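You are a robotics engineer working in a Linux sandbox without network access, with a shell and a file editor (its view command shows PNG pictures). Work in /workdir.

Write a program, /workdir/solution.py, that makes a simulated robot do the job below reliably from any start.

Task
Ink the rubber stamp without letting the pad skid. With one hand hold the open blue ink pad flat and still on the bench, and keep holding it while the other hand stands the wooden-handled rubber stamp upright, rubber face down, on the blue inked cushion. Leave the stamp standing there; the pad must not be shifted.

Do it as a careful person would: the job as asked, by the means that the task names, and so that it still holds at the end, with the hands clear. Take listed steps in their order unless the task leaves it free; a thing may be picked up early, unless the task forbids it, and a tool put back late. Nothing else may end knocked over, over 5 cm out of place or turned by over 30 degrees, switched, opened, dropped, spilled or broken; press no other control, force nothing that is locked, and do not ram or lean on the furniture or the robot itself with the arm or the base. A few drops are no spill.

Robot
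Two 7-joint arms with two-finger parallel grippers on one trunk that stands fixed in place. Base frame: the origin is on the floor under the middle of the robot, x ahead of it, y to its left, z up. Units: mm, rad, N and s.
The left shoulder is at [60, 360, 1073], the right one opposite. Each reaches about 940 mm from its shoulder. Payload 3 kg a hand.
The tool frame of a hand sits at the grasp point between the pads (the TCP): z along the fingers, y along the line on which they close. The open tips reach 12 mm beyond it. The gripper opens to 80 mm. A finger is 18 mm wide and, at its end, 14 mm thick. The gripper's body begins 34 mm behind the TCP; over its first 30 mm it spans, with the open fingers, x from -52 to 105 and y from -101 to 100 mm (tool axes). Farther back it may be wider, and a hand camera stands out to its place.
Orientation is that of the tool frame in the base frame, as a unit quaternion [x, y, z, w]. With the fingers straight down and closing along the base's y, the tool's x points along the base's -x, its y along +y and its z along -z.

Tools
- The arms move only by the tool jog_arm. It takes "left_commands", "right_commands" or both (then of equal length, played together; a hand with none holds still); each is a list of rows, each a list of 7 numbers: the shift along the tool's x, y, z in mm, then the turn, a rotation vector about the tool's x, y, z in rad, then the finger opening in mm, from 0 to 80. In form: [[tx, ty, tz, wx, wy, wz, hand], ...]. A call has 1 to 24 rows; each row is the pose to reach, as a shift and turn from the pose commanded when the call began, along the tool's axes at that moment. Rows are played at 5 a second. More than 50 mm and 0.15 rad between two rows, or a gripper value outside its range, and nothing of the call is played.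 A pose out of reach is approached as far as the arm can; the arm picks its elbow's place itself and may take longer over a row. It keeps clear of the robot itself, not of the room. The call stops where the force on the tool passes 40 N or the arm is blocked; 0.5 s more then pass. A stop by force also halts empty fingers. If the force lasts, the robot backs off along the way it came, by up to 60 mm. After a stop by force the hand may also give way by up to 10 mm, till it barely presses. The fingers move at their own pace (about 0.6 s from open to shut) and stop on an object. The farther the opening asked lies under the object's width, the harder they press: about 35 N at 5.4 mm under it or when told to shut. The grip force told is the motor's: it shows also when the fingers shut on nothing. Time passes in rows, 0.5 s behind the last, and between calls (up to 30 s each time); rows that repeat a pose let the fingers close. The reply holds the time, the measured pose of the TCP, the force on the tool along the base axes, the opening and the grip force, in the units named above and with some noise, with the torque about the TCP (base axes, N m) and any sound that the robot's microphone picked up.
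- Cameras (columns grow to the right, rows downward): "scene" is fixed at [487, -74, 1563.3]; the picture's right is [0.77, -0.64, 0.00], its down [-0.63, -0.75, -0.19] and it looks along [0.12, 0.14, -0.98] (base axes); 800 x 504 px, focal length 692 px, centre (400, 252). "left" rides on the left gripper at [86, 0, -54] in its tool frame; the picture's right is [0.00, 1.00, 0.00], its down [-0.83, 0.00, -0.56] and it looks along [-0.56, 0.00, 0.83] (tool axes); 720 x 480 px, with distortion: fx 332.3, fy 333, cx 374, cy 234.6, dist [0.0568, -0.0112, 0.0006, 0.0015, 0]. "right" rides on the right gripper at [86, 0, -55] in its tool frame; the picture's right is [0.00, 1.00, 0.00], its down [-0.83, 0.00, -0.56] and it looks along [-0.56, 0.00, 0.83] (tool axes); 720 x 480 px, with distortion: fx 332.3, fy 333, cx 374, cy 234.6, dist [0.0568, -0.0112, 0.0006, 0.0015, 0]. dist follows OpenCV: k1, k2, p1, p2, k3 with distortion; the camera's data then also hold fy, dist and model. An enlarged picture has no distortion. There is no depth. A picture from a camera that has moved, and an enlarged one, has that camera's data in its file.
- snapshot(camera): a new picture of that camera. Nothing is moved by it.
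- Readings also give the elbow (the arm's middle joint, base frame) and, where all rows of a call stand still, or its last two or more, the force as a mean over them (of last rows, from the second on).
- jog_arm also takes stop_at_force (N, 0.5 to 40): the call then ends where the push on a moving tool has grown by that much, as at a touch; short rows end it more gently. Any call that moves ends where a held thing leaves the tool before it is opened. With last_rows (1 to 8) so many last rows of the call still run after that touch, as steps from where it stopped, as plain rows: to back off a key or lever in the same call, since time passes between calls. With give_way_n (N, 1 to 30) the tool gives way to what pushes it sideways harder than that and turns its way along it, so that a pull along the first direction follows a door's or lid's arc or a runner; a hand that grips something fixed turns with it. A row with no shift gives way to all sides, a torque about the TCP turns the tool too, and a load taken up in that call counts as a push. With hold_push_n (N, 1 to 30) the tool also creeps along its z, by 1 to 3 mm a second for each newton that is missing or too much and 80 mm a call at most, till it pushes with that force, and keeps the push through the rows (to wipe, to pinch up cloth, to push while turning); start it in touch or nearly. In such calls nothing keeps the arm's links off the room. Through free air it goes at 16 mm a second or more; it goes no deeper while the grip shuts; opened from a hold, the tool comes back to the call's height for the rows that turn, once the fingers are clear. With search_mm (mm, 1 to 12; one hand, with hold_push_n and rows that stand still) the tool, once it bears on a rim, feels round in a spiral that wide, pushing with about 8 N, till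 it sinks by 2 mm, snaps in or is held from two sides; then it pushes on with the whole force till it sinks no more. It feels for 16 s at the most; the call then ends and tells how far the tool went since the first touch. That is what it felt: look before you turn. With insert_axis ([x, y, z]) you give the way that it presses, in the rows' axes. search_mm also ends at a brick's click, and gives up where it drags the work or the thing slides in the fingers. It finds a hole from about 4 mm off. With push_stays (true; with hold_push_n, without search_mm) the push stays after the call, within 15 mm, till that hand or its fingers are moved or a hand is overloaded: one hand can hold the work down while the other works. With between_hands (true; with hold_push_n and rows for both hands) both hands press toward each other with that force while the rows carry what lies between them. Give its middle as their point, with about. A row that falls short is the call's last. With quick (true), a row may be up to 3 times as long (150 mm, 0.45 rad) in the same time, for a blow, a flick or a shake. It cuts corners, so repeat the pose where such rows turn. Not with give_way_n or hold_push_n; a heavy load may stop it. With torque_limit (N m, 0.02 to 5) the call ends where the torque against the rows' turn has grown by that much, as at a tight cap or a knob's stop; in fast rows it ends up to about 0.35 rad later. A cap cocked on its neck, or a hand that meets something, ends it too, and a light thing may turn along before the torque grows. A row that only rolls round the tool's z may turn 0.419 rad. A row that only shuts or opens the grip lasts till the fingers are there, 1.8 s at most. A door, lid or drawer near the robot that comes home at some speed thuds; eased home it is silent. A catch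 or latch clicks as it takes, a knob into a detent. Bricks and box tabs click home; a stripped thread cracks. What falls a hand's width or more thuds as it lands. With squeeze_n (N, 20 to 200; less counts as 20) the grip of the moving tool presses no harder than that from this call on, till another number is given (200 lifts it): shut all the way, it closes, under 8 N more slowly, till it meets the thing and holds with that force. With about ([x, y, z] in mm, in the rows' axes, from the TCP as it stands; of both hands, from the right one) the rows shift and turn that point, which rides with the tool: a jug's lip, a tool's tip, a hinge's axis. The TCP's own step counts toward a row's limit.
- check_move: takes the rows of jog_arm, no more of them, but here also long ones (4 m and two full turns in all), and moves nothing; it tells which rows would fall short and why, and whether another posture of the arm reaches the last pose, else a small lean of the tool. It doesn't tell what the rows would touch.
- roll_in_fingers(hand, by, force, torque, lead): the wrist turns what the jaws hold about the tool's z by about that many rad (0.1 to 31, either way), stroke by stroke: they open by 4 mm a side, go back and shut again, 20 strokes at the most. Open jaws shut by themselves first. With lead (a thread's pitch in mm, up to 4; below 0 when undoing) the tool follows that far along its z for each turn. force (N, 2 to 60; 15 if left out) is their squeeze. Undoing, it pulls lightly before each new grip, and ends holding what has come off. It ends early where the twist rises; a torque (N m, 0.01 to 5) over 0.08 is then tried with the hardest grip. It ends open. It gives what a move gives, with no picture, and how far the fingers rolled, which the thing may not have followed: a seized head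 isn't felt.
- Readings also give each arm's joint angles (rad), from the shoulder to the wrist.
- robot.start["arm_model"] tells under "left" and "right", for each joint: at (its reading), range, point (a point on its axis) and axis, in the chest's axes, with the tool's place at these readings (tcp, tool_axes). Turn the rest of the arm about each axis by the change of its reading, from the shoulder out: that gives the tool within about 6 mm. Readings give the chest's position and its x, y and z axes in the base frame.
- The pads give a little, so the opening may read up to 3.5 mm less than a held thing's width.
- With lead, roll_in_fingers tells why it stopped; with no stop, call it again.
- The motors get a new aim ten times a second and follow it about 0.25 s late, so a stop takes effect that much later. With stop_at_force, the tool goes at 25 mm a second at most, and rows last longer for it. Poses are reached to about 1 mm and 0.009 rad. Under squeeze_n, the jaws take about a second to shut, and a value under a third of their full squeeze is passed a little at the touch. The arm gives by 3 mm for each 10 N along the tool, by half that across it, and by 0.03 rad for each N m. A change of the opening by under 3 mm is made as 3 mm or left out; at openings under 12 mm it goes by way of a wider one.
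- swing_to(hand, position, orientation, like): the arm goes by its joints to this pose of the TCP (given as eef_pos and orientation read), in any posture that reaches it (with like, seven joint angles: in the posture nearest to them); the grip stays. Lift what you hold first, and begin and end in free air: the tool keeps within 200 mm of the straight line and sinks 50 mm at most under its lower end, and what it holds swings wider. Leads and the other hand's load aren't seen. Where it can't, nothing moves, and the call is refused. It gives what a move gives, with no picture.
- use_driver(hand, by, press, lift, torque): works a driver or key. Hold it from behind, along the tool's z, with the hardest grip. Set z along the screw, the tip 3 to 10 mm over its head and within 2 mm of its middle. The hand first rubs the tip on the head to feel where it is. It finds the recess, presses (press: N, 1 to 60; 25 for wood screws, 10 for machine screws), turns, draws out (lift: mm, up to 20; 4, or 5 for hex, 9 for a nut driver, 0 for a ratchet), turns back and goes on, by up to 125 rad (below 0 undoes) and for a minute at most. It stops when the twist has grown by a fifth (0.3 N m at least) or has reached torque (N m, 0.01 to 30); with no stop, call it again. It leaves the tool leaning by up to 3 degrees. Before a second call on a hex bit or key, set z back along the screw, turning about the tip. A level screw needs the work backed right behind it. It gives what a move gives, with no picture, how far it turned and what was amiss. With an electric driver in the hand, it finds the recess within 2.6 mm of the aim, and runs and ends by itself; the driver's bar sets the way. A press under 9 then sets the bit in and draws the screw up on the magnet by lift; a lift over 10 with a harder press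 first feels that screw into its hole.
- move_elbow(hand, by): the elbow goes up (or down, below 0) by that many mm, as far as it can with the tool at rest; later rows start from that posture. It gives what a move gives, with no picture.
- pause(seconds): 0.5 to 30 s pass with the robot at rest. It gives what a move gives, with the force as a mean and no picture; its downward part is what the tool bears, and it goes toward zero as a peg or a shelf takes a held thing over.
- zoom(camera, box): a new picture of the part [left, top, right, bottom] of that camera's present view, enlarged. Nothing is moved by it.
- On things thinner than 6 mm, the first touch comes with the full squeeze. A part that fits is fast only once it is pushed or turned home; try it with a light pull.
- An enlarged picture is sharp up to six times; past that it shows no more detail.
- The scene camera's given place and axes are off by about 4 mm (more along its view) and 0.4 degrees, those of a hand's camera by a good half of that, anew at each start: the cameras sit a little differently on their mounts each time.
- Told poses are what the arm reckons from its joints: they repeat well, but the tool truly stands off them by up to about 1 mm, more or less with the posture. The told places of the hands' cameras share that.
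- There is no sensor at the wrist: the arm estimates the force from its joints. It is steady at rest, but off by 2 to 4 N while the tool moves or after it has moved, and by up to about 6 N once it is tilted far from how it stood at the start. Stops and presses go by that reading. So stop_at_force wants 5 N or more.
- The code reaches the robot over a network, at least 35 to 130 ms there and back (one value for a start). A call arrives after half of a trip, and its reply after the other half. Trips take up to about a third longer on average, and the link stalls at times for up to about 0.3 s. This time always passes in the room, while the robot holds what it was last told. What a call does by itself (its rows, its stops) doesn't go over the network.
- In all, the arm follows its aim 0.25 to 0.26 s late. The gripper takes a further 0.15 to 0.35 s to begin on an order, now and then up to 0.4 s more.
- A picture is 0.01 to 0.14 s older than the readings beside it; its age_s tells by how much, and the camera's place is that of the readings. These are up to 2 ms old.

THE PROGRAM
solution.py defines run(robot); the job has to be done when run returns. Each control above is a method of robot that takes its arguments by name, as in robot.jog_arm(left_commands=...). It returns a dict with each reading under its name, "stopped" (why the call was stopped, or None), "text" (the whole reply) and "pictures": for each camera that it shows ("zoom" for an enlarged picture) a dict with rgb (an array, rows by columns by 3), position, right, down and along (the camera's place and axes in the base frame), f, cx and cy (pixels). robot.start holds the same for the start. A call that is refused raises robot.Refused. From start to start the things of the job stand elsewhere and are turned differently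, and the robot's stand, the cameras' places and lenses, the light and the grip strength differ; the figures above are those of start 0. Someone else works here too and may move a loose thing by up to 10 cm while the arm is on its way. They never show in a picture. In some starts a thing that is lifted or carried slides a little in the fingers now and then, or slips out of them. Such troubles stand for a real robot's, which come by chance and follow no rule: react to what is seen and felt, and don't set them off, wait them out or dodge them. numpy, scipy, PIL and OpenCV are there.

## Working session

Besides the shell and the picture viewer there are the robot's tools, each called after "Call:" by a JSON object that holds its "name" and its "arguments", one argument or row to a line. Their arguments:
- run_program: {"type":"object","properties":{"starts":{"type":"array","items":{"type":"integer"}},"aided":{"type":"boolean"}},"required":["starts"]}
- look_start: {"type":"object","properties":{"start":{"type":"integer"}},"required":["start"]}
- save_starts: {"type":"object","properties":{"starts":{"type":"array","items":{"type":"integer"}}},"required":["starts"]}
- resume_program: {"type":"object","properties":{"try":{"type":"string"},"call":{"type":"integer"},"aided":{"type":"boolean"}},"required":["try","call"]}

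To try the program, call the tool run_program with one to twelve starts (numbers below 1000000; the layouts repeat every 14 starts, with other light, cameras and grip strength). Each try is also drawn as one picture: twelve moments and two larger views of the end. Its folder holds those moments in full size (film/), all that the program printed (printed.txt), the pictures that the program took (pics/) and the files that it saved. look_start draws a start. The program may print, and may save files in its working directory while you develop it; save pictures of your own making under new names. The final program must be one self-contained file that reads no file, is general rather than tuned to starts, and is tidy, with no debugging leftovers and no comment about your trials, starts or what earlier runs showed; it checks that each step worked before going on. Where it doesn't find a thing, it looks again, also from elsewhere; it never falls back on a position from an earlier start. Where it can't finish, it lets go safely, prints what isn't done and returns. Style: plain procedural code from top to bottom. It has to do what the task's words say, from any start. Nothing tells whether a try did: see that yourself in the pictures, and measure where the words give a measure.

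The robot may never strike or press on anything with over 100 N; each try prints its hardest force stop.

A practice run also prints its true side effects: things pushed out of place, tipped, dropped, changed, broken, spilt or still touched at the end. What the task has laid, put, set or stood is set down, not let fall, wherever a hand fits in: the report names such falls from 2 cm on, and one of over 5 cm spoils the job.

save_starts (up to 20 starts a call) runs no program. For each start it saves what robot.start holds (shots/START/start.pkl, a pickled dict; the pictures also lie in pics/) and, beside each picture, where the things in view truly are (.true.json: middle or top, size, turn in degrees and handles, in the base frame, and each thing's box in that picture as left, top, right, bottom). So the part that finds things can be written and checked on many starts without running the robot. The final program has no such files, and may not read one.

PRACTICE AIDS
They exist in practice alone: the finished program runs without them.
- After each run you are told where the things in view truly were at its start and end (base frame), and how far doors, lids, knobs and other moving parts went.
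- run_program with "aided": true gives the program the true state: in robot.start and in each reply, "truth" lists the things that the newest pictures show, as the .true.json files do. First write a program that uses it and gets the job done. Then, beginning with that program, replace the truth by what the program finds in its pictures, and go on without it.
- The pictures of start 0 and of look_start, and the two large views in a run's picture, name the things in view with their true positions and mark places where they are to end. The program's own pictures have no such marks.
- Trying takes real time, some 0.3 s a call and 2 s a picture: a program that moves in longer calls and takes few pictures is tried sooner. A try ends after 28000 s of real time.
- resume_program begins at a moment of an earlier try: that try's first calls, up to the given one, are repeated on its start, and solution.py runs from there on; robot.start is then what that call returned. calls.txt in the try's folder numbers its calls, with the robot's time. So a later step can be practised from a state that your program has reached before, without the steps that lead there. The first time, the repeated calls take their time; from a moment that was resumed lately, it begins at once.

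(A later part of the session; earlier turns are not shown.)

```bash
cd /workdir; cat dev/p2_arm.py dev/p3_plan.py
```

```text
# ---------------------------------------------------------------- the arms' shape and reach

FINGERS_DOWN = np.diag([-1.0, 1.0, -1.0])
YAW_FROM = {"left": np.radians(-245), "right": np.radians(-115)}

# Balls (x, y, z, radius) that wrap the right hand and one shut finger, in the tool frame. The left is mirrored.
HAND_BALLS = np.array(
    [[0, y, -54, 26] for y in range(-80, 81, 20)]
    + [[0, y, -84, 32 - abs(y) / 13] for y in range(-81, 82, 27)]
    + [[-39, y, z, 17] for y in (-11, 11) for z in (-55, -75)]
    + [[95, 0, -65, 24], [68, 0, -78, 13], [46, 0, -87, 13]]
    + [[0, -70, -130, 29], [0, -45, -132, 32], [0, 60, -110, 17], [0, 88, -106, 19]]
    + [[0, 0, z, 48] for z in (-135, -165, -200, -235)], float)
FINGER_BALLS = np.array([[0, 7, 3, 13], [0, 13, -13, 14], [0, 19, -27, 15]], float)
ARM_RADII = np.array([58, 62, 60, 56, 56, 68, 70, 72, 75], float)


def tool_rot(yaw, lean=0.0, roll=0.0):
    """Fingers down, turned by yaw; a positive lean tips the hand back over its camera, a roll tips it sideways."""
    return Rotation.from_euler("ZYX", np.stack(np.broadcast_arrays(yaw, -lean, roll), -1)).as_matrix() @ FINGERS_DOWN


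def tool_angles(hand, rot):
    """Yaw, lean and roll of a tool; the yaw is counted within the span that this wrist can turn."""
    rot = rot @ FINGERS_DOWN
    yaw = YAW_FROM[hand] + (yaw_of(rot) - YAW_FROM[hand]) % (2 * np.pi)
    return np.array([yaw, np.arcsin(rot[..., 2, 0].clip(-1, 1)), np.arctan2(rot[..., 2, 1], rot[..., 2, 2])])


def between(hand, start, end, shares):
    """Poses on the straight way from start to end, turning the way round that the wrist can."""
    first, last = tool_angles(hand, start[1]), tool_angles(hand, end[1])
    return start[0] + np.outer(shares, end[0] - start[0]), tool_rot(*(first + np.outer(shares, last - first)).T)


def read_arm(start, hand):
    model = {key: np.array(value, float) for key, value in start["arm_model"][hand].items()}
    chest, axes = np.array(start["chest position"]), np.array(start["chest axes"])
    return dict(hand=hand, at=model["at"], range=model["range"], axis=model["axis"] @ axes,
                point=chest + model["point"] @ axes, tcp=chest + model["tcp"] @ axes,
                tool=(model["tool_axes"] @ axes).T)


def forward(arm, joints):
    """For rows of joint angles: the tool's positions and rotations, and each joint's point and axis."""
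    rot, shift = np.tile(np.eye(3), (len(joints), 1, 1)), np.zeros((len(joints), 3))
    points, axes = [], []
    for point, axis, change in zip(arm["point"], arm["axis"], (joints - arm["at"]).T):
        points.append(rot @ point + shift)
        axes.append(rot @ axis)
        rot = rot @ Rotation.from_rotvec(change[:, None] * axis).as_matrix()
        shift = points[-1] - rot @ point
    return rot @ arm["tcp"] + shift, rot @ arm["tool"], np.stack(points, 1), np.stack(axes, 1)


def solve_arm(arm, positions, rots):
    """Joint angles for tool poses, and a cost that grows near the arm's limits (inf: out of reach)."""
    low, high = arm["range"].T + [[0.12], [-0.12]]
    low[3] = 0.62
    sight = positions - arm["point"][0]
    bearing = np.arctan2(sight[:, 1], sight[:, 0])
    joints = np.tile([0, 0.8, 0, 1.6, 0, 0.7, 0], (len(positions), 1))
    joints[:, 0] = bearing * np.sign(arm["axis"][0, 2])
    joints[:, 6] = (tool_angles(arm["hand"], rots)[0] - bearing) * np.sign(-arm["axis"][0, 2])
    for _ in range(22):
        joints = joints.clip(low, high)
        position, rot, points, axes = forward(arm, joints)
        error = np.hstack([(positions - position) / 300,
                           Rotation.from_matrix(rots @ rot.transpose(0, 2, 1)).as_rotvec()])
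        rates = np.concatenate([np.cross(axes, position[:, None] - points) / 300, axes], 2)
        pull = (rates @ error[..., None])[..., 0]
        rates[((joints <= low) & (pull < 0)) | ((joints >= high) & (pull > 0))] = 0
        step = (rates @ np.linalg.solve(rates.transpose(0, 2, 1) @ rates + 0.003 * np.eye(6), error[..., None]))[..., 0]
        joints = joints + step / np.maximum(1, np.abs(step).max(1, keepdims=True) / 0.4)
    joints = joints.clip(low, high)
    room = np.minimum(joints - low, high - joints)
    cost = 25 * ((0.35 - room).clip(0) / 0.35).sum(1) + 3 * np.abs(joints[:, 2])
    return joints, np.where(np.linalg.norm(error, axis=1) < 0.006, cost, np.inf)


def arm_balls(arm, joints, opening):
    """Balls that wrap the hand, wrist and forearm at rows of joint angles."""
    position, rot, points, axes = forward(arm, joints)
    mirror, finger = np.sign(arm["axis"][0, 2]), FINGER_BALLS + [0, opening / 2, 0, 0]
    hand = np.vstack([HAND_BALLS * [1, mirror, 1, 1], finger, finger * [1, -1, 1, 1]])
    elbow, wrist, side = points[:, 3], points[:, 4], axes[:, 5] * mirror
    back = axes[:, 4] * np.sign(np.sum(axes[:, 4] * (elbow - wrist), 1, keepdims=True))
    links = [(wrist + position - 207 * rot[:, :, 2]) / 2, wrist, wrist + 72 * side,
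             *(wrist + 72 * side + length * back for length in (70, 140)),
             *(wrist + length * back for length in (210, 280)), (wrist + 300 * back + elbow) / 2, elbow]
    centres = np.hstack([position[:, None] + hand[:, :3] @ rot.transpose(0, 2, 1), np.stack(links, 1)])
    radii = np.broadcast_to(np.concatenate([hand[:, 3], ARM_RADII]), centres.shape[:2])
    return np.dstack([centres, radii])


def gaps(these, those):
    """The least distance between each set of balls in these and each set in those."""
    flat = those.reshape(-1, 4)
    return np.array([(cdist(balls[:, :3], flat[:, :3]) - balls[:, 3:] - flat[:, 3]).min(0)
                     .reshape(len(those), -1).min(1) for balls in these])


def stamp_balls(stamp):
    """Balls that wrap the stamp: one set for each of its places."""
    centres = to_base(stamp, [[-18, 0, 9], [0, 0, 9], [18, 0, 9], [0, 0, 36], KNOB]).reshape(-1, 5, 3)
    return np.dstack([centres, np.tile([21, 18, 21, 12, 17], (len(centres), 1))])


def map_clutter(views, bench, inside, pad, stamp):
    """Points where other things may stand: no camera sees the bench or the floor through them."""
    heights = np.arange(12, 260, 16.0)
    cells = grid(bench + heights)[::2, ::2]
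    taken, free = np.zeros(cells.shape[:3], bool), np.zeros(cells.shape[:3], bool)
    for view in views:
        sight = cells - view["position"]
        landing = cells + sight * (bench - cells[..., 2:]) / sight[..., 2:].clip(None, -1)
        shows = sample(view, view["clear"], cells) > 0.99
        doubt = np.ones((2 * int(0.007 * view["f"]) + 1,) * 2)
        green = sample(view, cv2.erode(view["green"], doubt), cells) > 0.3
        floor = (grid_value(inside, landing) < 10) & (landing[..., 0] < cells[..., 0])
        free |= shows & (green | floor & (sample(view, view["wood"], cells) > 0.5))
        taken |= shows & (sample(view, view["green"], cells) < 0.3)
    taken &= ~free & (inside[::2, ::2, None] > 20) & ~over_pad(pad, cells, 20)
    taken &= np.linalg.norm(cells[..., :2] - to_base(stamp, KNOB / 2)[:2], axis=-1) > 60
    for level in np.flatnonzero(heights > 85):
        taken[..., level] &= ndimage.binary_dilation(
            ndimage.binary_erosion(taken[..., level - 1] & taken[..., level], np.ones((5, 5))), np.ones((5, 5)))
    return cells[taken]


# ---------------------------------------------------------------- planning

CARRY_HEIGHT = 33.0
TRAVEL_HEIGHT = 125.0
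RELEASE_OPENING = 56.0
HOLD_FORCE = 8
MAX_COST = 420.0
PARK = {"left": (np.array([430.0, 450.0, 1050.0]), FINGERS_DOWN),
        "right": (np.array([430.0, -450.0, 1050.0]), FINGERS_DOWN)}
HAND_CORNERS = np.array([[x, y * side, z] for side in (-1, 1) for x, y, z in
                         [(20, 101, -34), (-20, 101, -34), (-52, 21, -44), (100, 14, -48), (114, 14, -67)]], float)

# All grasps of the knob that are considered, as poses of the tool in the stamp's frame.
GRASP_YAWS, GRASP_LEANS, GRASP_ROLLS = combinations(
    CIRCLE, np.radians([-115, -90, -80, -68, -45, -35, -22, -10, 0, 10, 20, 30, 38, 45, 50]), np.radians([-20, 0, 20]))
GRASP_ROTS = tool_rot(GRASP_YAWS, GRASP_LEANS, GRASP_ROLLS)
GRASP_PLACES = KNOB - 4 * UP - 3 * np.cos(GRASP_LEANS)[:, None] * GRASP_ROTS[:, :, 2]

# Where the pad can be held down (x, y, z, cost): on its open lid or, if need be, on an end of its tray.
HOLD_SPOTS = ([(x, LID_MIDDLE + y, LID_FLOOR, 0.1 * np.hypot(x, y)) for x in (-33, 0, 33) for y in (-13, 0, 14)]
              + [(x, y, CUSHION_TOP + 1, 70) for x in (-43, 43) for y in (-20, 0, 20)])


def other(hand):
    return HANDS[hand == "left"]


def tool_pose(job, hand):
    return np.array(job["now"][hand + "_eef_pos"]), Rotation.from_quat(job["now"][hand + "_orientation"]).as_matrix()


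def park_joints(arm):
    return solve_arm(arm, *(part[None] for part in PARK[arm["hand"]]))[0]


def judge(job, hand, positions, rots, opening):
    """The cost of each tool pose (reach, limits, other things, the bench, blocked poses) and the arm's balls there."""
    joints, cost = solve_arm(job["arms"][hand], positions, rots)
    balls = arm_balls(job["arms"][hand], joints, opening)
    room = (job["clutter"].query(balls[..., :3], distance_upper_bound=110)[0] - balls[..., 3]).min(1)
    corners = positions[:, None] + HAND_CORNERS @ rots.transpose(0, 2, 1)
    lows = np.hstack([corners[..., 2] - 10 * over_pad(job["pad"], corners, 5),
                      np.where(balls[..., 3] > 45, balls[..., 2] - balls[..., 3] - 10, np.inf)])
    tips = positions[:, 2] + 12 * rots[:, 2, 2] - (opening / 2 + 7) * np.abs(rots[:, 2, 1])
    clearance = np.minimum(lows.min(1), tips + 12) - job["bench"]
    cost += (25 - room).clip(0) + 4 * (5 - room).clip(0) + 5 * (15 - clearance).clip(0)
    for position, rot in job["blocked"][hand]:
        cost += 100 * ((np.linalg.norm(positions - position, axis=1) < 30) & (np.sum(rots * rot, (1, 2)) > 2.9))
    return np.where(clearance < 8, np.inf, cost), balls


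def judge_way(job, hand, poses, opening):
    legs = [between(hand, a, b, np.linspace(0, 1, 7)) for a, b in zip(poses, poses[1:])]
    cost, balls = judge(job, hand, *map(np.concatenate, zip(*legs)), opening)
    return cost.max(), balls


def gap_cost(gap):
    return (35 - gap).clip(0) + 4 * (18 - gap).clip(0) + 200 * (5 - gap).clip(0)


def trail_cost(job, places):
    """The cost of carrying the stamp to places.

    A short way is best, off the pad, other things and the bench's edge, and where a fallen stamp stays in reach.
    """
    start = np.append(job["stamp"][0][:2], job["bench"])
    trail = np.linspace(start + CARRY_HEIGHT * UP, places, 12)
    reach = np.min([np.linalg.norm(places[..., :2] - arm["point"][1, :2], axis=-1) for arm in job["arms"].values()], 0)
    return (0.04 * np.linalg.norm(places - start, axis=-1) + 30 * over_pad(job["pad"], trail, 20).mean(0)
            + 2 * (45 - job["clutter"].query(trail)[0].min(0)).clip(0)
            + 0.5 * (110 - grid_value(job["inside"], places)).clip(0) + 0.15 * (reach - 720).clip(0))


def cheapest(options):
    return sorted((option for option in options if option["cost"] < MAX_COST), key=lambda option: option["cost"])


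def approach(pick):
    return [shifted(pick, TRAVEL_HEIGHT * UP), shifted(pick, 18 * UP - 45 * pick[1][:, 2])]


def lifted(stamp, grasp):
    """The tool's pose with the stamp lifted; a lying stamp goes higher, so that its block can swing down."""
    return shifted(compose(stamp, grasp), CARRY_HEIGHT * (1 + 0.4 * np.sin(tilt_of(stamp[1]))) * UP)


def carry_start(job, grasp):
    return tool_pose(job, job["carrier"]) if job["carrier"] else lifted(job["stamp"], grasp)


def untipped(hand, start, end, share):
    """The tool's pose after that share of the way and the turn from start to end, but as high and tipped as before."""
    positions, rots = between(hand, start, level_with(end, start), [share])
    return positions[0], tool_rot(tool_angles(hand, rots[0])[0], *tool_angles(hand, start[1])[1:])


def leaving(pose, aside):
    """The way of the open hand off the knob, and then out from beside the other hand."""
    backed = shifted(pose, -42 * pose[1][:, 2])
    return [backed, shifted(backed, 0.3 * aside + 25 * UP), shifted(backed, aside + 70 * UP)]


def judge_picks(job, hand):
    """The cost of each grasp of the stamp where it is; of a stamp in the hand, only its present grasp counts."""
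    if job["carrier"]:
        likeness = np.sum(GRASP_ROTS * job["grasp"][1], (1, 2))
        return np.where((likeness >= max(likeness.max(), 1 + 2 * np.cos(0.15))) & (hand == job["carrier"]), 0, np.inf)
    rots = job["stamp"][1] @ GRASP_ROTS
    cost = judge(job, hand, to_base(job["stamp"], GRASP_PLACES), rots, 80)[0]
    cost[np.abs(rots[:, 2, 1]) > 0.36] = np.inf
    return cost + 2 * np.abs(tool_angles(hand, rots)[0])


def judge_fetch(job, hand, grasp):
    """The cost of the hand's way to the stamp, with the other hand parked."""
    if job["carrier"]:
        return 0.0
    pick = compose(job["stamp"], grasp)
    cost, balls = judge_way(job, hand, [tool_pose(job, hand), *approach(pick), pick], 80)
    return 0.5 * cost + gap_cost(gaps(job["parked"][other(hand)], balls).min() - 10)


def list_grasps(job, hand, pick_costs):
    """Ways to take the stamp by its knob and stand it on the cushion, the cheapest first."""
    pad, options = job["pad"], []
    pick_yaws, set_yaws = (tool_angles(hand, pose[1] @ GRASP_ROTS)[0] for pose in (job["stamp"], pad))
    for along in (-10, 0, 10):
        middle = np.array([along, 0, CUSHION_TOP])
        set_costs, balls = judge(job, hand, to_base(pad, middle + GRASP_PLACES), pad[1] @ GRASP_ROTS, RELEASE_OPENING)
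        set_costs += 25 * GRASP_LEANS ** 2 + 200 * GRASP_ROLLS ** 2 + 0.8 * abs(along)
        for i in np.flatnonzero(set_costs < MAX_COST):
            twists = GRASP_YAWS[i] - GRASP_YAWS
            askew = np.abs(np.sin(twists))
            costs = pick_costs + 4 * np.abs(pick_yaws - set_yaws[i]) + 70 * askew
            costs[(askew > 0.3) | (GRASP_LEANS != GRASP_LEANS[i]) | (GRASP_ROLLS != GRASP_ROLLS[i])] = np.inf
            k = costs.argmin()
            options.append(dict(cost=costs[k] + set_costs[i], grasp=(GRASP_PLACES[k], GRASP_ROTS[k]),
                                goal=(middle, turn("z", twists[k])), balls=balls[i]))
    return cheapest(options)


def list_holds(job, hand):
    """Ways to press the shut fingertips on the pad, the cheapest first."""
    pad = job["pad"]
    spots, yaws, leans, rolls = combinations(
        HOLD_SPOTS, CIRCLE, np.radians([-45, -40, -30, -15, 2, 15, 24, 28]), np.radians([-12, 0, 12]))
    rots = tool_rot(yaws, leans, rolls)
    places = spots[:, :3] + np.outer(np.abs(rots[:, 2, :2]) @ [7, 12], UP) - 12 * rots[:, :, 2]
    costs, balls = judge(job, hand, to_base(pad, places), pad[1] @ rots, 0)
    costs += spots[:, 3] + 25 * leans ** 2 + 300 * rolls ** 2 + 2 * np.abs(tool_angles(hand, pad[1] @ rots)[0])
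    costs += 8 * (8 - grid_value(job["inside"], to_base(pad, spots[:, :3]))).clip(0)
    return cheapest(dict(cost=costs[i], hold=(places[i], rots[i]), balls=balls[i]) for i in range(len(costs)))


def pair_costs(job, grasps, holds):
    """The cost of each grasp with each hold, by the room that the holding hand leaves to the stamp and its hand."""
    hold_balls = np.array([hold["balls"] for hold in holds])
    stamps = np.vstack([stamp_balls(compose(job["pad"], grasp["goal"])) for grasp in grasps])
    room = np.minimum(gaps([grasp["balls"] for grasp in grasps], hold_balls), gaps(stamps, hold_balls) + 6)
    return gap_cost(room) + np.add.outer([grasp["cost"] for grasp in grasps], [hold["cost"] for hold in holds])


def list_pairs(job, stamper, pick_costs):
    """Grasps and holds that fit side by side at the pad: the best of a sample, bettered by turns."""
    grasps = list_grasps(job, stamper, pick_costs)[:1200]
    holds = list_holds(job, other(stamper))[:3000] if grasps else []
    if not holds:
        return []
    some_grasps, some_holds = grasps[::1 + len(grasps) // 150], holds[::1 + len(holds) // 350]
    seeds, pairs = [some_grasps[i] for i in np.argsort(pair_costs(job, some_grasps, some_holds).min(1))[:8]], {}
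    for _ in range(2):
        partners = np.unique(pair_costs(job, seeds, holds).argmin(1))
        costs = pair_costs(job, grasps, [holds[j] for j in partners])
        for column, j in enumerate(partners):
            for i in np.argsort(costs[:, column])[:3]:
                pairs[i, j] = dict(grasps[i], cost=costs[i, column], hold=holds[j]["hold"],
                                   stamper=stamper, holder=other(stamper))
        seeds = [grasps[i] for i in np.unique(costs.argmin(0))]
    return list(pairs.values())


def add_ways(job, plan):
    """Choose where the stamp waits beside the pad while the other hand comes, and add the cost of all ways."""
    stamper, holder, pad = plan["stamper"], plan["holder"], job["pad"]
    hold, goal = compose(pad, plan["hold"]), compose(pad, plan["goal"])
    start, down = carry_start(job, plan["grasp"]), compose(goal, plan["grasp"])
    over = shifted(down, (CARRY_HEIGHT - CUSHION_TOP) * UP)
    come_cost, come = judge_way(job, holder, [PARK[holder], shifted(hold, TRAVEL_HEIGHT * UP), hold], 0)
    common = plan["cost"] + 0.5 * come_cost + judge_fetch(job, stamper, plan["grasp"])
    best = dict(plan, cost=np.inf)
    for angle, distance in zip(*combinations(CIRCLE[::2], (120, 170))):
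        aside = distance * np.array([np.cos(angle), np.sin(angle), 0])
        foot = goal[0] + aside
        if over_pad(pad, foot, 45) or grid_value(job["inside"], foot) < 40 or common > MAX_COST:
            continue
        carry_cost, carry = judge_way(job, stamper, [start, shifted(over, aside), over], KNOB_WIDTH)
        leave_cost, leave = judge_way(job, stamper, [down, *leaving(down, aside), PARK[stamper]], RELEASE_OPENING)
        passing = min(gaps(come[-1:], carry[7:]).min(), gaps(come[-1:], leave).min(),
                      gaps(stamp_balls((np.linspace(foot, goal[0], 7)[:, None], goal[1])), come[-1:]).min() + 6)
        cost = (common + 0.5 * max(carry_cost, leave_cost) + trail_cost(job, foot) + 0.04 * distance
                + gap_cost(min(gaps(carry[7:8], come).min(), gaps(job["parked"][holder], carry).min()) - 10)
                + 0.5 * gap_cost(passing))
        if cost < best["cost"]:
            best = dict(plan, cost=cost, aside=aside)
    return best


def list_plans(job):
    plans = []
    for pair in cheapest(pair for hand in HANDS for pair in list_pairs(job, hand, judge_picks(job, hand)))[:25]:
        if len(plans) >= 5 and pair["cost"] + 15 > min(plan["cost"] for plan in plans):
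            break
        plans.append(add_ways(job, pair))
    return cheapest(plans)


def list_picks(job, rot):
    """The best grasps of each hand, as (cost, hand, grasp), for a stamp that is to be put down turned by rot."""
    if job["carrier"]:
        return [(0.0, job["carrier"], job["grasp"])]
    slants = 25 * np.arccos(-(rot @ GRASP_ROTS)[:, 2, 2].clip(-1, 1)) ** 2 + 200 * GRASP_ROLLS ** 2
    costs = {hand: judge_picks(job, hand) + slants for hand in HANDS}
    return [(costs[hand][k], hand, (GRASP_PLACES[k], GRASP_ROTS[k]))
            for hand in HANDS for k in np.argsort(costs[hand])[:16] if costs[hand][k] < MAX_COST]


def judge_carry(job, hand, start, end, share):
    """The cost of a way on which the stamp is tipped after that share of it; the later, the easier for the wrist."""
    cost, balls = judge_way(job, hand, [start, untipped(hand, start, end, share), end], KNOB_WIDTH)
    return 0.5 * min(cost, MAX_COST) + gap_cost(gaps(job["parked"][other(hand)], balls).min() - 10) + 30 * (1 - share)


def list_moves(job, rest, wanted):
    """Ways to put the stamp on a bare part of the bench, where the wanted pair's grasp can be taken next.

    rest is the stamp's pose there, but for its place and its yaw.
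    """
    spots = grid([job["bench"] + rest[0][2]])[::6, ::6, 0][job["bare"][::6, ::6] > 48 + 2 * rest[0][2]]
    spots, turns = combinations(spots[~over_pad(job["pad"], spots, 70 + 2 * rest[0][2])],
                                turn("z", CIRCLE[:, None]) @ rest[1])
    if not len(spots):
        return []

    def judge_spots(hand, grasp):
        return judge(job, hand, spots + turns @ grasp[0], turns @ grasp[1], 80)[0]

    spot_costs = trail_cost(job, spots) + 0.04 * np.linalg.norm(spots - job["pad"][0], axis=1)
    if wanted:
        spot_costs += judge_spots(wanted["stamper"], wanted["grasp"]).clip(0, 150)
    spots, turns, spot_costs = (values[np.argsort(spot_costs)[:500]] for values in (spots, turns, spot_costs))
    options = []
    for pick_cost, hand, grasp in list_picks(job, rest[1]):
        start = carry_start(job, grasp)
        costs = spot_costs + judge_spots(hand, grasp)
        costs += 4 * np.abs(tool_angles(hand, turns @ grasp[1])[0] - tool_angles(hand, start[1])[0])
        goal = spots[costs.argmin()], turns[costs.argmin()]
        carry_cost, share = min((judge_carry(job, hand, start, lifted(goal, grasp), share), share)
                                for share in (0, 0.5, 1))
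        options.append(dict(cost=pick_cost + costs.min() + judge_fetch(job, hand, grasp) + carry_cost,
                            stamper=hand, grasp=grasp, goal=goal, tip_from=share))
    return cheapest(options)


def list_restands(job, wanted):
    """Ways to stand the stamp on the bench and, in case it lies too badly for that, to turn it round first."""
    stands = list_moves(job, (np.zeros(3), np.eye(3)), wanted)[:8]
    if job["carrier"] or tilt_of(job["stamp"][1]) < 1:
        return stands
    k = np.argmin((job["stamp"][1] @ GRASP_ROTS)[:, 2, 2] + (GRASP_LEANS < np.radians(-70)))
    lying, next_grasp = shifted(job["stamp"], -job["bench"] * UP), (GRASP_PLACES[k], GRASP_ROTS[k])
    turns = cheapest(option for hand in HANDS
                     for option in list_moves(job, lying, dict(stamper=hand, grasp=next_grasp)))[:8]
    return stands + turns if stands and (stands[0]["cost"] < 200 or job["restands"]) else turns + stands
```

```bash
cd /workdir; cat dev/p4_run.py
```

```text
# ---------------------------------------------------------------- moving

class Setback(Exception):
    """A step didn't work as it should; the job is begun anew."""


def setback_at(job, hand, reason):
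    """A setback that also makes later plans avoid the hand's present pose."""
    job["blocked"][hand].append(tool_pose(job, hand))
    return Setback(reason)


def as_rows(origin, poses, opening):
    return [[*to_local(origin, position).tolist(), *Rotation.from_matrix(origin[1].T @ rot).as_rotvec().tolist(),
             float(opening)] for position, rot in poses]


def jog(job, hand, poses, opening, **options):
    """Play the poses as rows of one call; tells why the call was stopped, if it was."""
    job["now"] = job["robot"].jog_arm(**{hand + "_commands": as_rows(tool_pose(job, hand), poses, opening)}, **options)
    if job["carrier"] and job["now"][job["carrier"] + "_gripper_width"] < 0.6 * KNOB_WIDTH:
        job["carrier"] = None
        raise Setback("the stamp isn't between the fingers")
    return job["now"]["stopped"]


def follow(job, hand, poses, opening, step=36.0, **options):
    """Go through the poses on straight legs of step mm a row; gives the pose that the hand has missed, if any."""
    way = []
    for start, end in zip([tool_pose(job, hand), *poses], poses):
        swing = np.abs(tool_angles(hand, end[1]) - tool_angles(hand, start[1])).sum()
        count = int(max(np.linalg.norm(end[0] - start[0]) / step, swing / min(0.12, step / 200))) + 1
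        way += zip(*between(hand, start, end, np.arange(1, count + 1) / count))
    for first in range(0, len(way), 24):
        part = way[first:first + 24]
        jog(job, hand, part, opening, **options)
        position, rot = tool_pose(job, hand)
        if np.linalg.norm(position - part[-1][0]) > 10 or angle_between(rot, part[-1][1]) > 0.06:
            return part[-1]
    return None


def move(job, hand, poses, opening, **options):
    missed = follow(job, hand, poses, opening, **options)
    if missed:
        job["blocked"][hand].append(missed)
        raise Setback(f"the {hand} hand didn't get where it should ({job['now']['stopped'] or 'it fell short'})")


def set_fingers(job, hand, opening):
    jog(job, hand, [tool_pose(job, hand)] * 3, opening)


def lower_to_touch(job, hand, level, leeway=14):
    """Lower the shut hand slowly till it meets something near level; a stop higher up counts only if it repeats."""
    for _ in range(4):
        pose = tool_pose(job, hand)
        before = pose[0][2] - level
        stopped = jog(job, hand, [shifted(pose, -z * UP) for z in np.linspace(0, before + 12, 15)[1:]], 0,
                      stop_at_force=5)
        height = tool_pose(job, hand)[0][2] - level
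        if not stopped or height < 5 or before - 1 < height < leeway:
            return bool(stopped)
    return False


def park(job, hand):
    """Take an empty hand straight up from whatever it is near, then back beside the trunk in the plain posture."""
    pose = tool_pose(job, hand)
    if job["bench"] is not None and pose[0][2] < job["bench"] + TRAVEL_HEIGHT:
        opening = np.clip(job["now"][hand + "_gripper_width"], 0, 80)
        move(job, hand, [shifted(pose, 20 * UP), shifted(pose, TRAVEL_HEIGHT * UP)], opening, step=24)
    if np.linalg.norm(pose[0] - PARK[hand][0]) > 10:
        missed = follow(job, hand, [PARK[hand]], 80)
        if missed and follow(job, hand, [level_with(tool_pose(job, hand), PARK[hand])], 80) and job["now"]["stopped"]:
            raise Setback(f"the {hand} hand can't get clear ({job['now']['stopped']})")
        joints = park_joints(job["arms"][hand])[0]
        if missed or np.abs(job["now"][hand + "_joint angles"] - joints).max() > 0.35:
            job["now"] = job["robot"].swing_to(hand=hand, position=PARK[hand][0].tolist(), like=joints.tolist(),
                                               orientation=Rotation.from_matrix(PARK[hand][1]).as_quat().tolist())


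def park_empty_hands(job):
    for hand in sorted(HANDS, key=lambda hand: -tool_pose(job, hand)[0][2]):
        if hand != job["carrier"]:
            park(job, hand)


# ---------------------------------------------------------------- looking

CAMERAS = ("scene", *HANDS)
LOOKOUTS = [(520, 220, 0.0), (700, 260, 0.0), (560, 330, 0.9)]


def as_view(job, picture):
    return read_view(picture, np.vstack([arm_balls(job["arms"][hand], np.array([job["now"][hand + "_joint angles"]]),
                                                   job["now"][hand + "_gripper_width"])[0] for hand in HANDS]))


def look(job, camera):
    return as_view(job, job["robot"].snapshot(camera=camera)["pictures"][camera])


def look_around(job):
    """Yield all views so far: first with the empty hands parked, then from one lookout after another."""
    park_empty_hands(job)
    views = [look(job, camera) for camera in CAMERAS]
    yield views
    for x, y, yaw in () if job["carrier"] else LOOKOUTS:
        for hand, side in zip(HANDS, (1, -1)):
            move(job, hand, [(np.array([x, side * y, PARK[hand][0][2]]), tool_rot(side * yaw))], 80)
        views += [look(job, hand) for hand in HANDS]
        yield views


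def survey(job, views):
    """Find the pad, the stamp, the bench and what else stands on it.

    False if more views are needed: where pad or stamp doesn't show, and for a second look at a lying stamp.
    """
    pads = [pad for pad in (find_pad(view, job["bench"]) for view in views) if pad is not None]
    if job["carrier"]:
        job.update(bare=map_bench(views, job["bench"])[1],
                   stamp=compose(tool_pose(job, job["carrier"]), inverse(job["grasp"])))
    elif pads:
        bench = job["bench"] if job["bench"] is not None else np.median([pad[0][2] for pad in pads])
        inside, bare = map_bench(views, bench)
        stamp = find_stamp(views, bench, inside, pads[0])
        if stamp is None or (tilt_of(stamp[1]) > 1 and len(views) == len(CAMERAS)):
            return False
        job.update(bench=bench, inside=inside, bare=bare, stamp=stamp,
                   clutter=cKDTree(map_clutter(views, bench, inside, pads[0], stamp)))
    if pads:
        job["pad"] = np.append(pads[0][0][:2], job["bench"]), pads[0][1]
    return bool(pads)


def cushion_in_sight(view, pad):
    """The share of the cushion that neither robot nor stamp hides, less for a view from low down."""
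    spots = to_base(pad, [[x, y, CUSHION_TOP] for x in range(-50, 51, 10) for y in range(-30, 31, 10)])
    sight = view["position"] - spots
    shows = sample(view, view["clear"] * (1 - view["wood"]), spots) > 0.5
    return np.mean(shows * sight[:, 2] / np.linalg.norm(sight, axis=1))


def match_pad(view, pad):
    return fit_shape(view, CUSHION_SHAPE, pad, [4, 4, 3, 0, 0, 0.05], size=200, must_show=0.3)


def signs_of_shift(view, pad):
    """The area in square cm where bare bench shows within the pad's outline, or ink blue beside its cushion."""
    spots = np.column_stack(combinations(np.arange(-150, 151, 5), np.arange(-130, 201, 5), [CUSHION_TOP - 4]))
    points = to_base(pad, spots)
    green, blue = (sample(view, view[colour] * view["clear"], points) > 0.9 for colour in ("green", "blue"))
    beside = np.any(np.abs(spots[:, :2]) > CUSHION_HALF + 20, 1)
    return 0.25 * np.count_nonzero(green & over_pad(pad, points, -12) | blue & beside)


def check_pad(job, hand):
    """Measure the pad again from a hand, this one first; the far scene camera serves only to bear it out."""
    missed = False
    for camera in (hand, other(hand), "scene"):
        view = look(job, camera)
        sight = cushion_in_sight(view, job["pad"])
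        if sight > 0.3:
            pad, contrast = match_pad(view, job["pad"])
            if contrast > 0.77 and np.linalg.norm((pad[0] - job["pad"][0])[:2]) < 20:
                if camera != "scene":
                    job["pad"] = np.append(pad[0][:2], job["bench"]), pad[1]
                return
        missed |= sight > 0.45 or signs_of_shift(view, job["pad"]) > 8
    if missed:
        raise setback_at(job, hand, "the pad isn't where it was")


def check_grasp(job):
    """Measure how the stamp sits in the fingers, where it may have slid."""
    view, tool = look(job, job["carrier"]), tool_pose(job, job["carrier"])
    stamp, contrast = fit_shape(view, STAMP_SHAPE, compose(tool, inverse(job["grasp"])),
                                [3, 3, 3, 0.08, 0.08, 0.08], KNOB, size=150, must_show=0.5)
    if contrast > 0.6:
        job["grasp"] = compose(inverse(stamp), tool)


# ---------------------------------------------------------------- the steps of the job

def within_reach(job, plan):
    """Ask the robot whether both arms can go the plan's ways."""
    stamper, holder = plan["stamper"], other(plan["stamper"])
    tool, pick = tool_pose(job, stamper), compose(job["stamp"], plan["grasp"])
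    fetch = [tool] * 3 if job["carrier"] else [tool, shifted(pick, TRAVEL_HEIGHT * UP), pick]
    if "hold" in plan:
        hold, down = compose(job["pad"], plan["hold"]), compose(compose(job["pad"], plan["goal"]), plan["grasp"])
        keys = {stamper: fetch + [shifted(down, plan["aside"] + 20 * UP)] * 3 + [down, leaving(down, plan["aside"])[0]],
                holder: [PARK[holder]] * 4 + [shifted(hold, TRAVEL_HEIGHT * UP)] + [hold] * 3}
    else:
        down = compose(plan["goal"], plan["grasp"])
        keys = {stamper: fetch + [untipped(stamper, carry_start(job, plan["grasp"]), down, plan["tip_from"]), down],
                holder: [PARK[holder]] * 5}
    commands = {}
    for hand, poses in keys.items():
        origin = tool_pose(job, hand)
        legs = [between(hand, a, b, [1 / 3, 2 / 3, 1]) for a, b in zip([origin, *poses], poses)]
        commands[hand + "_commands"] = as_rows(origin, [pose for leg in legs for pose in zip(*leg)],
                                               KNOB_WIDTH if hand == stamper else 0)
    return "fall short" not in job["robot"].check_move(**commands)["text"]


def first_in_reach(job, plans, otherwise=None):
    return next((plan for plan in plans if within_reach(job, plan)), otherwise)


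def choose_plan(job):
    """The cheapest plan, or None. Where the stamp's present place makes it hard, the plan is to restand it first."""
    plan = first_in_reach(job, list_plans(job))
    if plan is None or (plan["cost"] > 140 and job["restands"] < 2):
        pairs = cheapest(pair for hand in HANDS for pair in list_pairs(job, hand, np.zeros(len(GRASP_ROTS))))
        if pairs and (plan is None or pairs[0]["cost"] + 100 < plan["cost"]):
            return first_in_reach(job, list_restands(job, pairs[0]), plan)
    return plan


def clear_of_tray(job, pick):
    """The grasp of a knob that lies on the pad's tray is raised so far that the fingertips don't scrape the pad."""
    lowest = to_base(pick, [[x, y, 12] for x in (-9, 9) for y in (-40, 40)])[:, 2].min()
    lack, spare = job["bench"] + CUSHION_TOP + 8 - lowest, pick[0][2] - job["bench"] - CUSHION_TOP - 6
    return shifted(pick, np.clip(min(lack, spare), 0, 8) * UP)


def pick_up_stamp(job, hand, grasp):
    lies_on_pad = tilt_of(job["stamp"][1]) > 1 and over_pad(job["pad"], to_base(job["stamp"], KNOB / 2), 40)
    tip, opening = (0.1, KNOB_WIDTH + 8) if lies_on_pad else (0, 80)
    park(job, other(hand))
    move(job, hand, approach(compose(job["stamp"], grasp)), 80)
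    for must_show, farthest in ((0.7, 35), (0.3, 14)):
        stamp, contrast = fit_shape(look(job, hand), STAMP_SHAPE, job["stamp"], [5, 5, 5, tip, tip, 0.12],
                                    KNOB, size=150, must_show=must_show)
        if contrast < 0.6 or np.linalg.norm(stamp[0] - job["stamp"][0]) > farthest:
            raise setback_at(job, hand, "the stamp isn't where it was")
        job["stamp"] = stamp
        move(job, hand, [clear_of_tray(job, compose(stamp, grasp))], opening, step=10, stop_at_force=9)
    if tilt_of(stamp[1]) < 0.5 and not over_pad(job["pad"], stamp[0], 30):
        job["bench"] = job["pad"][0][2] = stamp[0][2]
    set_fingers(job, hand, 0)
    job.update(carrier=hand, grasp=compose(inverse(stamp), tool_pose(job, hand)))
    move(job, hand, [lifted(stamp, job["grasp"])], 0, step=10)


def let_go(job):
    hand, job["carrier"] = job["carrier"], None
    set_fingers(job, hand, RELEASE_OPENING)
    if job["now"][hand + "_gripper_width"] < KNOB_WIDTH + 12:
        set_fingers(job, hand, 80)


def put_on_bench(job, plan):
    """Put the stamp on a bare part of the bench, where it can be taken with a better grasp."""
    hand = plan["stamper"]
    if not job["carrier"]:
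        pick_up_stamp(job, hand, plan["grasp"])
    end = compose(plan["goal"], job["grasp"])
    move(job, hand, [untipped(hand, tool_pose(job, hand), end, plan["tip_from"])], 0, step=20)
    for _ in range(2):
        move(job, hand, [lifted(plan["goal"], job["grasp"])], 0, step=20)
        check_grasp(job)
    if not lower_to_touch(job, hand, compose(plan["goal"], job["grasp"])[0][2], leeway=25):
        raise Setback("the stamp didn't meet the bench")
    let_go(job)
    job["restands"] += 1


def hold_pad(job, plan):
    """Come down on the pad, looking at it till the last, and press on it with the shut fingertips."""
    hand = plan["holder"]
    for height in (TRAVEL_HEIGHT, 45):
        move(job, hand, [shifted(compose(job["pad"], plan["hold"]), height * UP)], 80)
        check_pad(job, hand)
    hold = compose(job["pad"], plan["hold"])
    set_fingers(job, hand, 0)
    check_pad(job, hand)
    move(job, hand, [shifted(hold, 22 * UP)], 0, step=12)
    if not lower_to_touch(job, hand, hold[0][2]):
        raise setback_at(job, hand, "the fingers didn't meet the pad")
    tool = tool_pose(job, hand)
    jog(job, hand, [tool] * 8, 0, hold_push_n=HOLD_FORCE, push_stays=True, insert_axis=(-UP @ tool[1]).tolist())


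def stand_on_cushion(job, plan):
    """Bring the stamp's face over the cushion, aim again from there and set it down while the pad is held."""
    hand, holder = plan["stamper"], plan["holder"]
    for _ in range(2):
        check_grasp(job)
        if angle_between(job["grasp"][1], plan["grasp"][1]) > 0.22:
            raise Setback("the stamp has turned in the fingers")
        check_pad(job, hand)
        goal = compose(job["pad"], plan["goal"])
        rot = goal[1] @ plan["grasp"][1]
        down = goal[0] - rot @ inverse(job["grasp"])[0], rot
        over = shifted(down, (CARRY_HEIGHT - CUSHION_TOP) * UP)
        move(job, hand, [level_with(tool_pose(job, hand), over), over], 0, step=16)
    if job["now"][holder + "_wrist_force"][2] < HOLD_FORCE / 2:
        raise setback_at(job, holder, "the pad isn't held")
    if not lower_to_touch(job, hand, down[0][2]):
        raise setback_at(job, holder, "the stamp didn't meet the cushion")
    let_go(job)
    job["placed"] = plan["goal"]


def ink_stamp(job, plan):
    """Fetch the stamp, hold the pad, stand the stamp on it; whatever happens, the hands part in due order."""
    stamper, holder = plan["stamper"], plan["holder"]
    if not job["carrier"]:
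        pick_up_stamp(job, stamper, plan["grasp"])
    down = compose(compose(job["pad"], plan["goal"]), plan["grasp"])
    over = shifted(down, (CARRY_HEIGHT - CUSHION_TOP) * UP)
    move(job, stamper, [shifted(over, plan["aside"])], 0, step=24)
    try:
        hold_pad(job, plan)
        try:
            stand_on_cushion(job, plan)
        finally:
            pose = tool_pose(job, stamper)
            if job["carrier"]:
                high = shifted(over, 10 * UP)
                move(job, stamper, [level_with(pose, high), shifted(high, plan["aside"])], 0, step=16)
            else:
                move(job, stamper, leaving(pose, down[0] + plan["aside"] - pose[0]), RELEASE_OPENING, step=16)
                park(job, stamper)
    finally:
        park(job, holder)


def stamp_stands_on_cushion(job):
    for views in look_around(job):
        view = max(views, key=lambda view: cushion_in_sight(view, job["pad"]))
        if cushion_in_sight(view, job["pad"]) > 0.45:
            break
    pad, pad_contrast = match_pad(view, job["pad"])
    stamp, stamp_contrast = fit_shape(view, STAMP_SHAPE, compose(pad, job["placed"]), [4, 4, 0, 0, 0, 0.1], size=150)
    face = to_local(pad, to_base(stamp, FACE))[:, :2]
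    return min(pad_contrast, stamp_contrast) > 0.7 and np.all(np.abs(face) < CUSHION_HALF)


def free_hands(job):
    """Set a held stamp down, on a bare place if one is in reach, and park both hands."""
    plan = first_in_reach(job, list_restands(job, None)) if job["carrier"] else None
    if plan:
        put_on_bench(job, plan)
    elif job["carrier"]:
        lower_to_touch(job, job["carrier"], job["bench"] + KNOB_WIDTH / 2)
        let_go(job)
    park_empty_hands(job)


def run(robot):
    arms = {hand: read_arm(robot.start, hand) for hand in HANDS}
    job = dict(robot=robot, now=robot.start, arms=arms, bench=None, carrier=None, placed=None, restands=0,
               blocked={hand: [] for hand in HANDS},
               parked={hand: arm_balls(arms[hand], park_joints(arms[hand]), 80) for hand in HANDS})
    found = survey(job, [as_view(job, robot.start["pictures"][camera]) for camera in CAMERAS])
    for attempt in range(15):
        try:
            if not job["placed"]:
                if not (found and attempt == 0) and not any(survey(job, views) for views in look_around(job)):
                    free_hands(job)
                    raise Setback("the pad or the stamp isn't to be seen")
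                plan = choose_plan(job)
                if plan is None:
                    free_hands(job)
                    raise Setback("there is no way for both hands to work at the pad, as things lie")
                if "hold" not in plan:
                    put_on_bench(job, plan)
                    continue
                ink_stamp(job, plan)
            if stamp_stands_on_cushion(job):
                print("Done: the stamp stands on the cushion.")
                return
            job["placed"] = None
            raise Setback("the stamp doesn't stand on the cushion")
        except (Setback, robot.Refused) as setback:
            print("Setback:", setback)
    try:
        free_hands(job)
    except (Setback, robot.Refused) as setback:
        print("Setback:", setback)
    print("Not done: the stamp has not been stood on the cushion of the held pad.")
```

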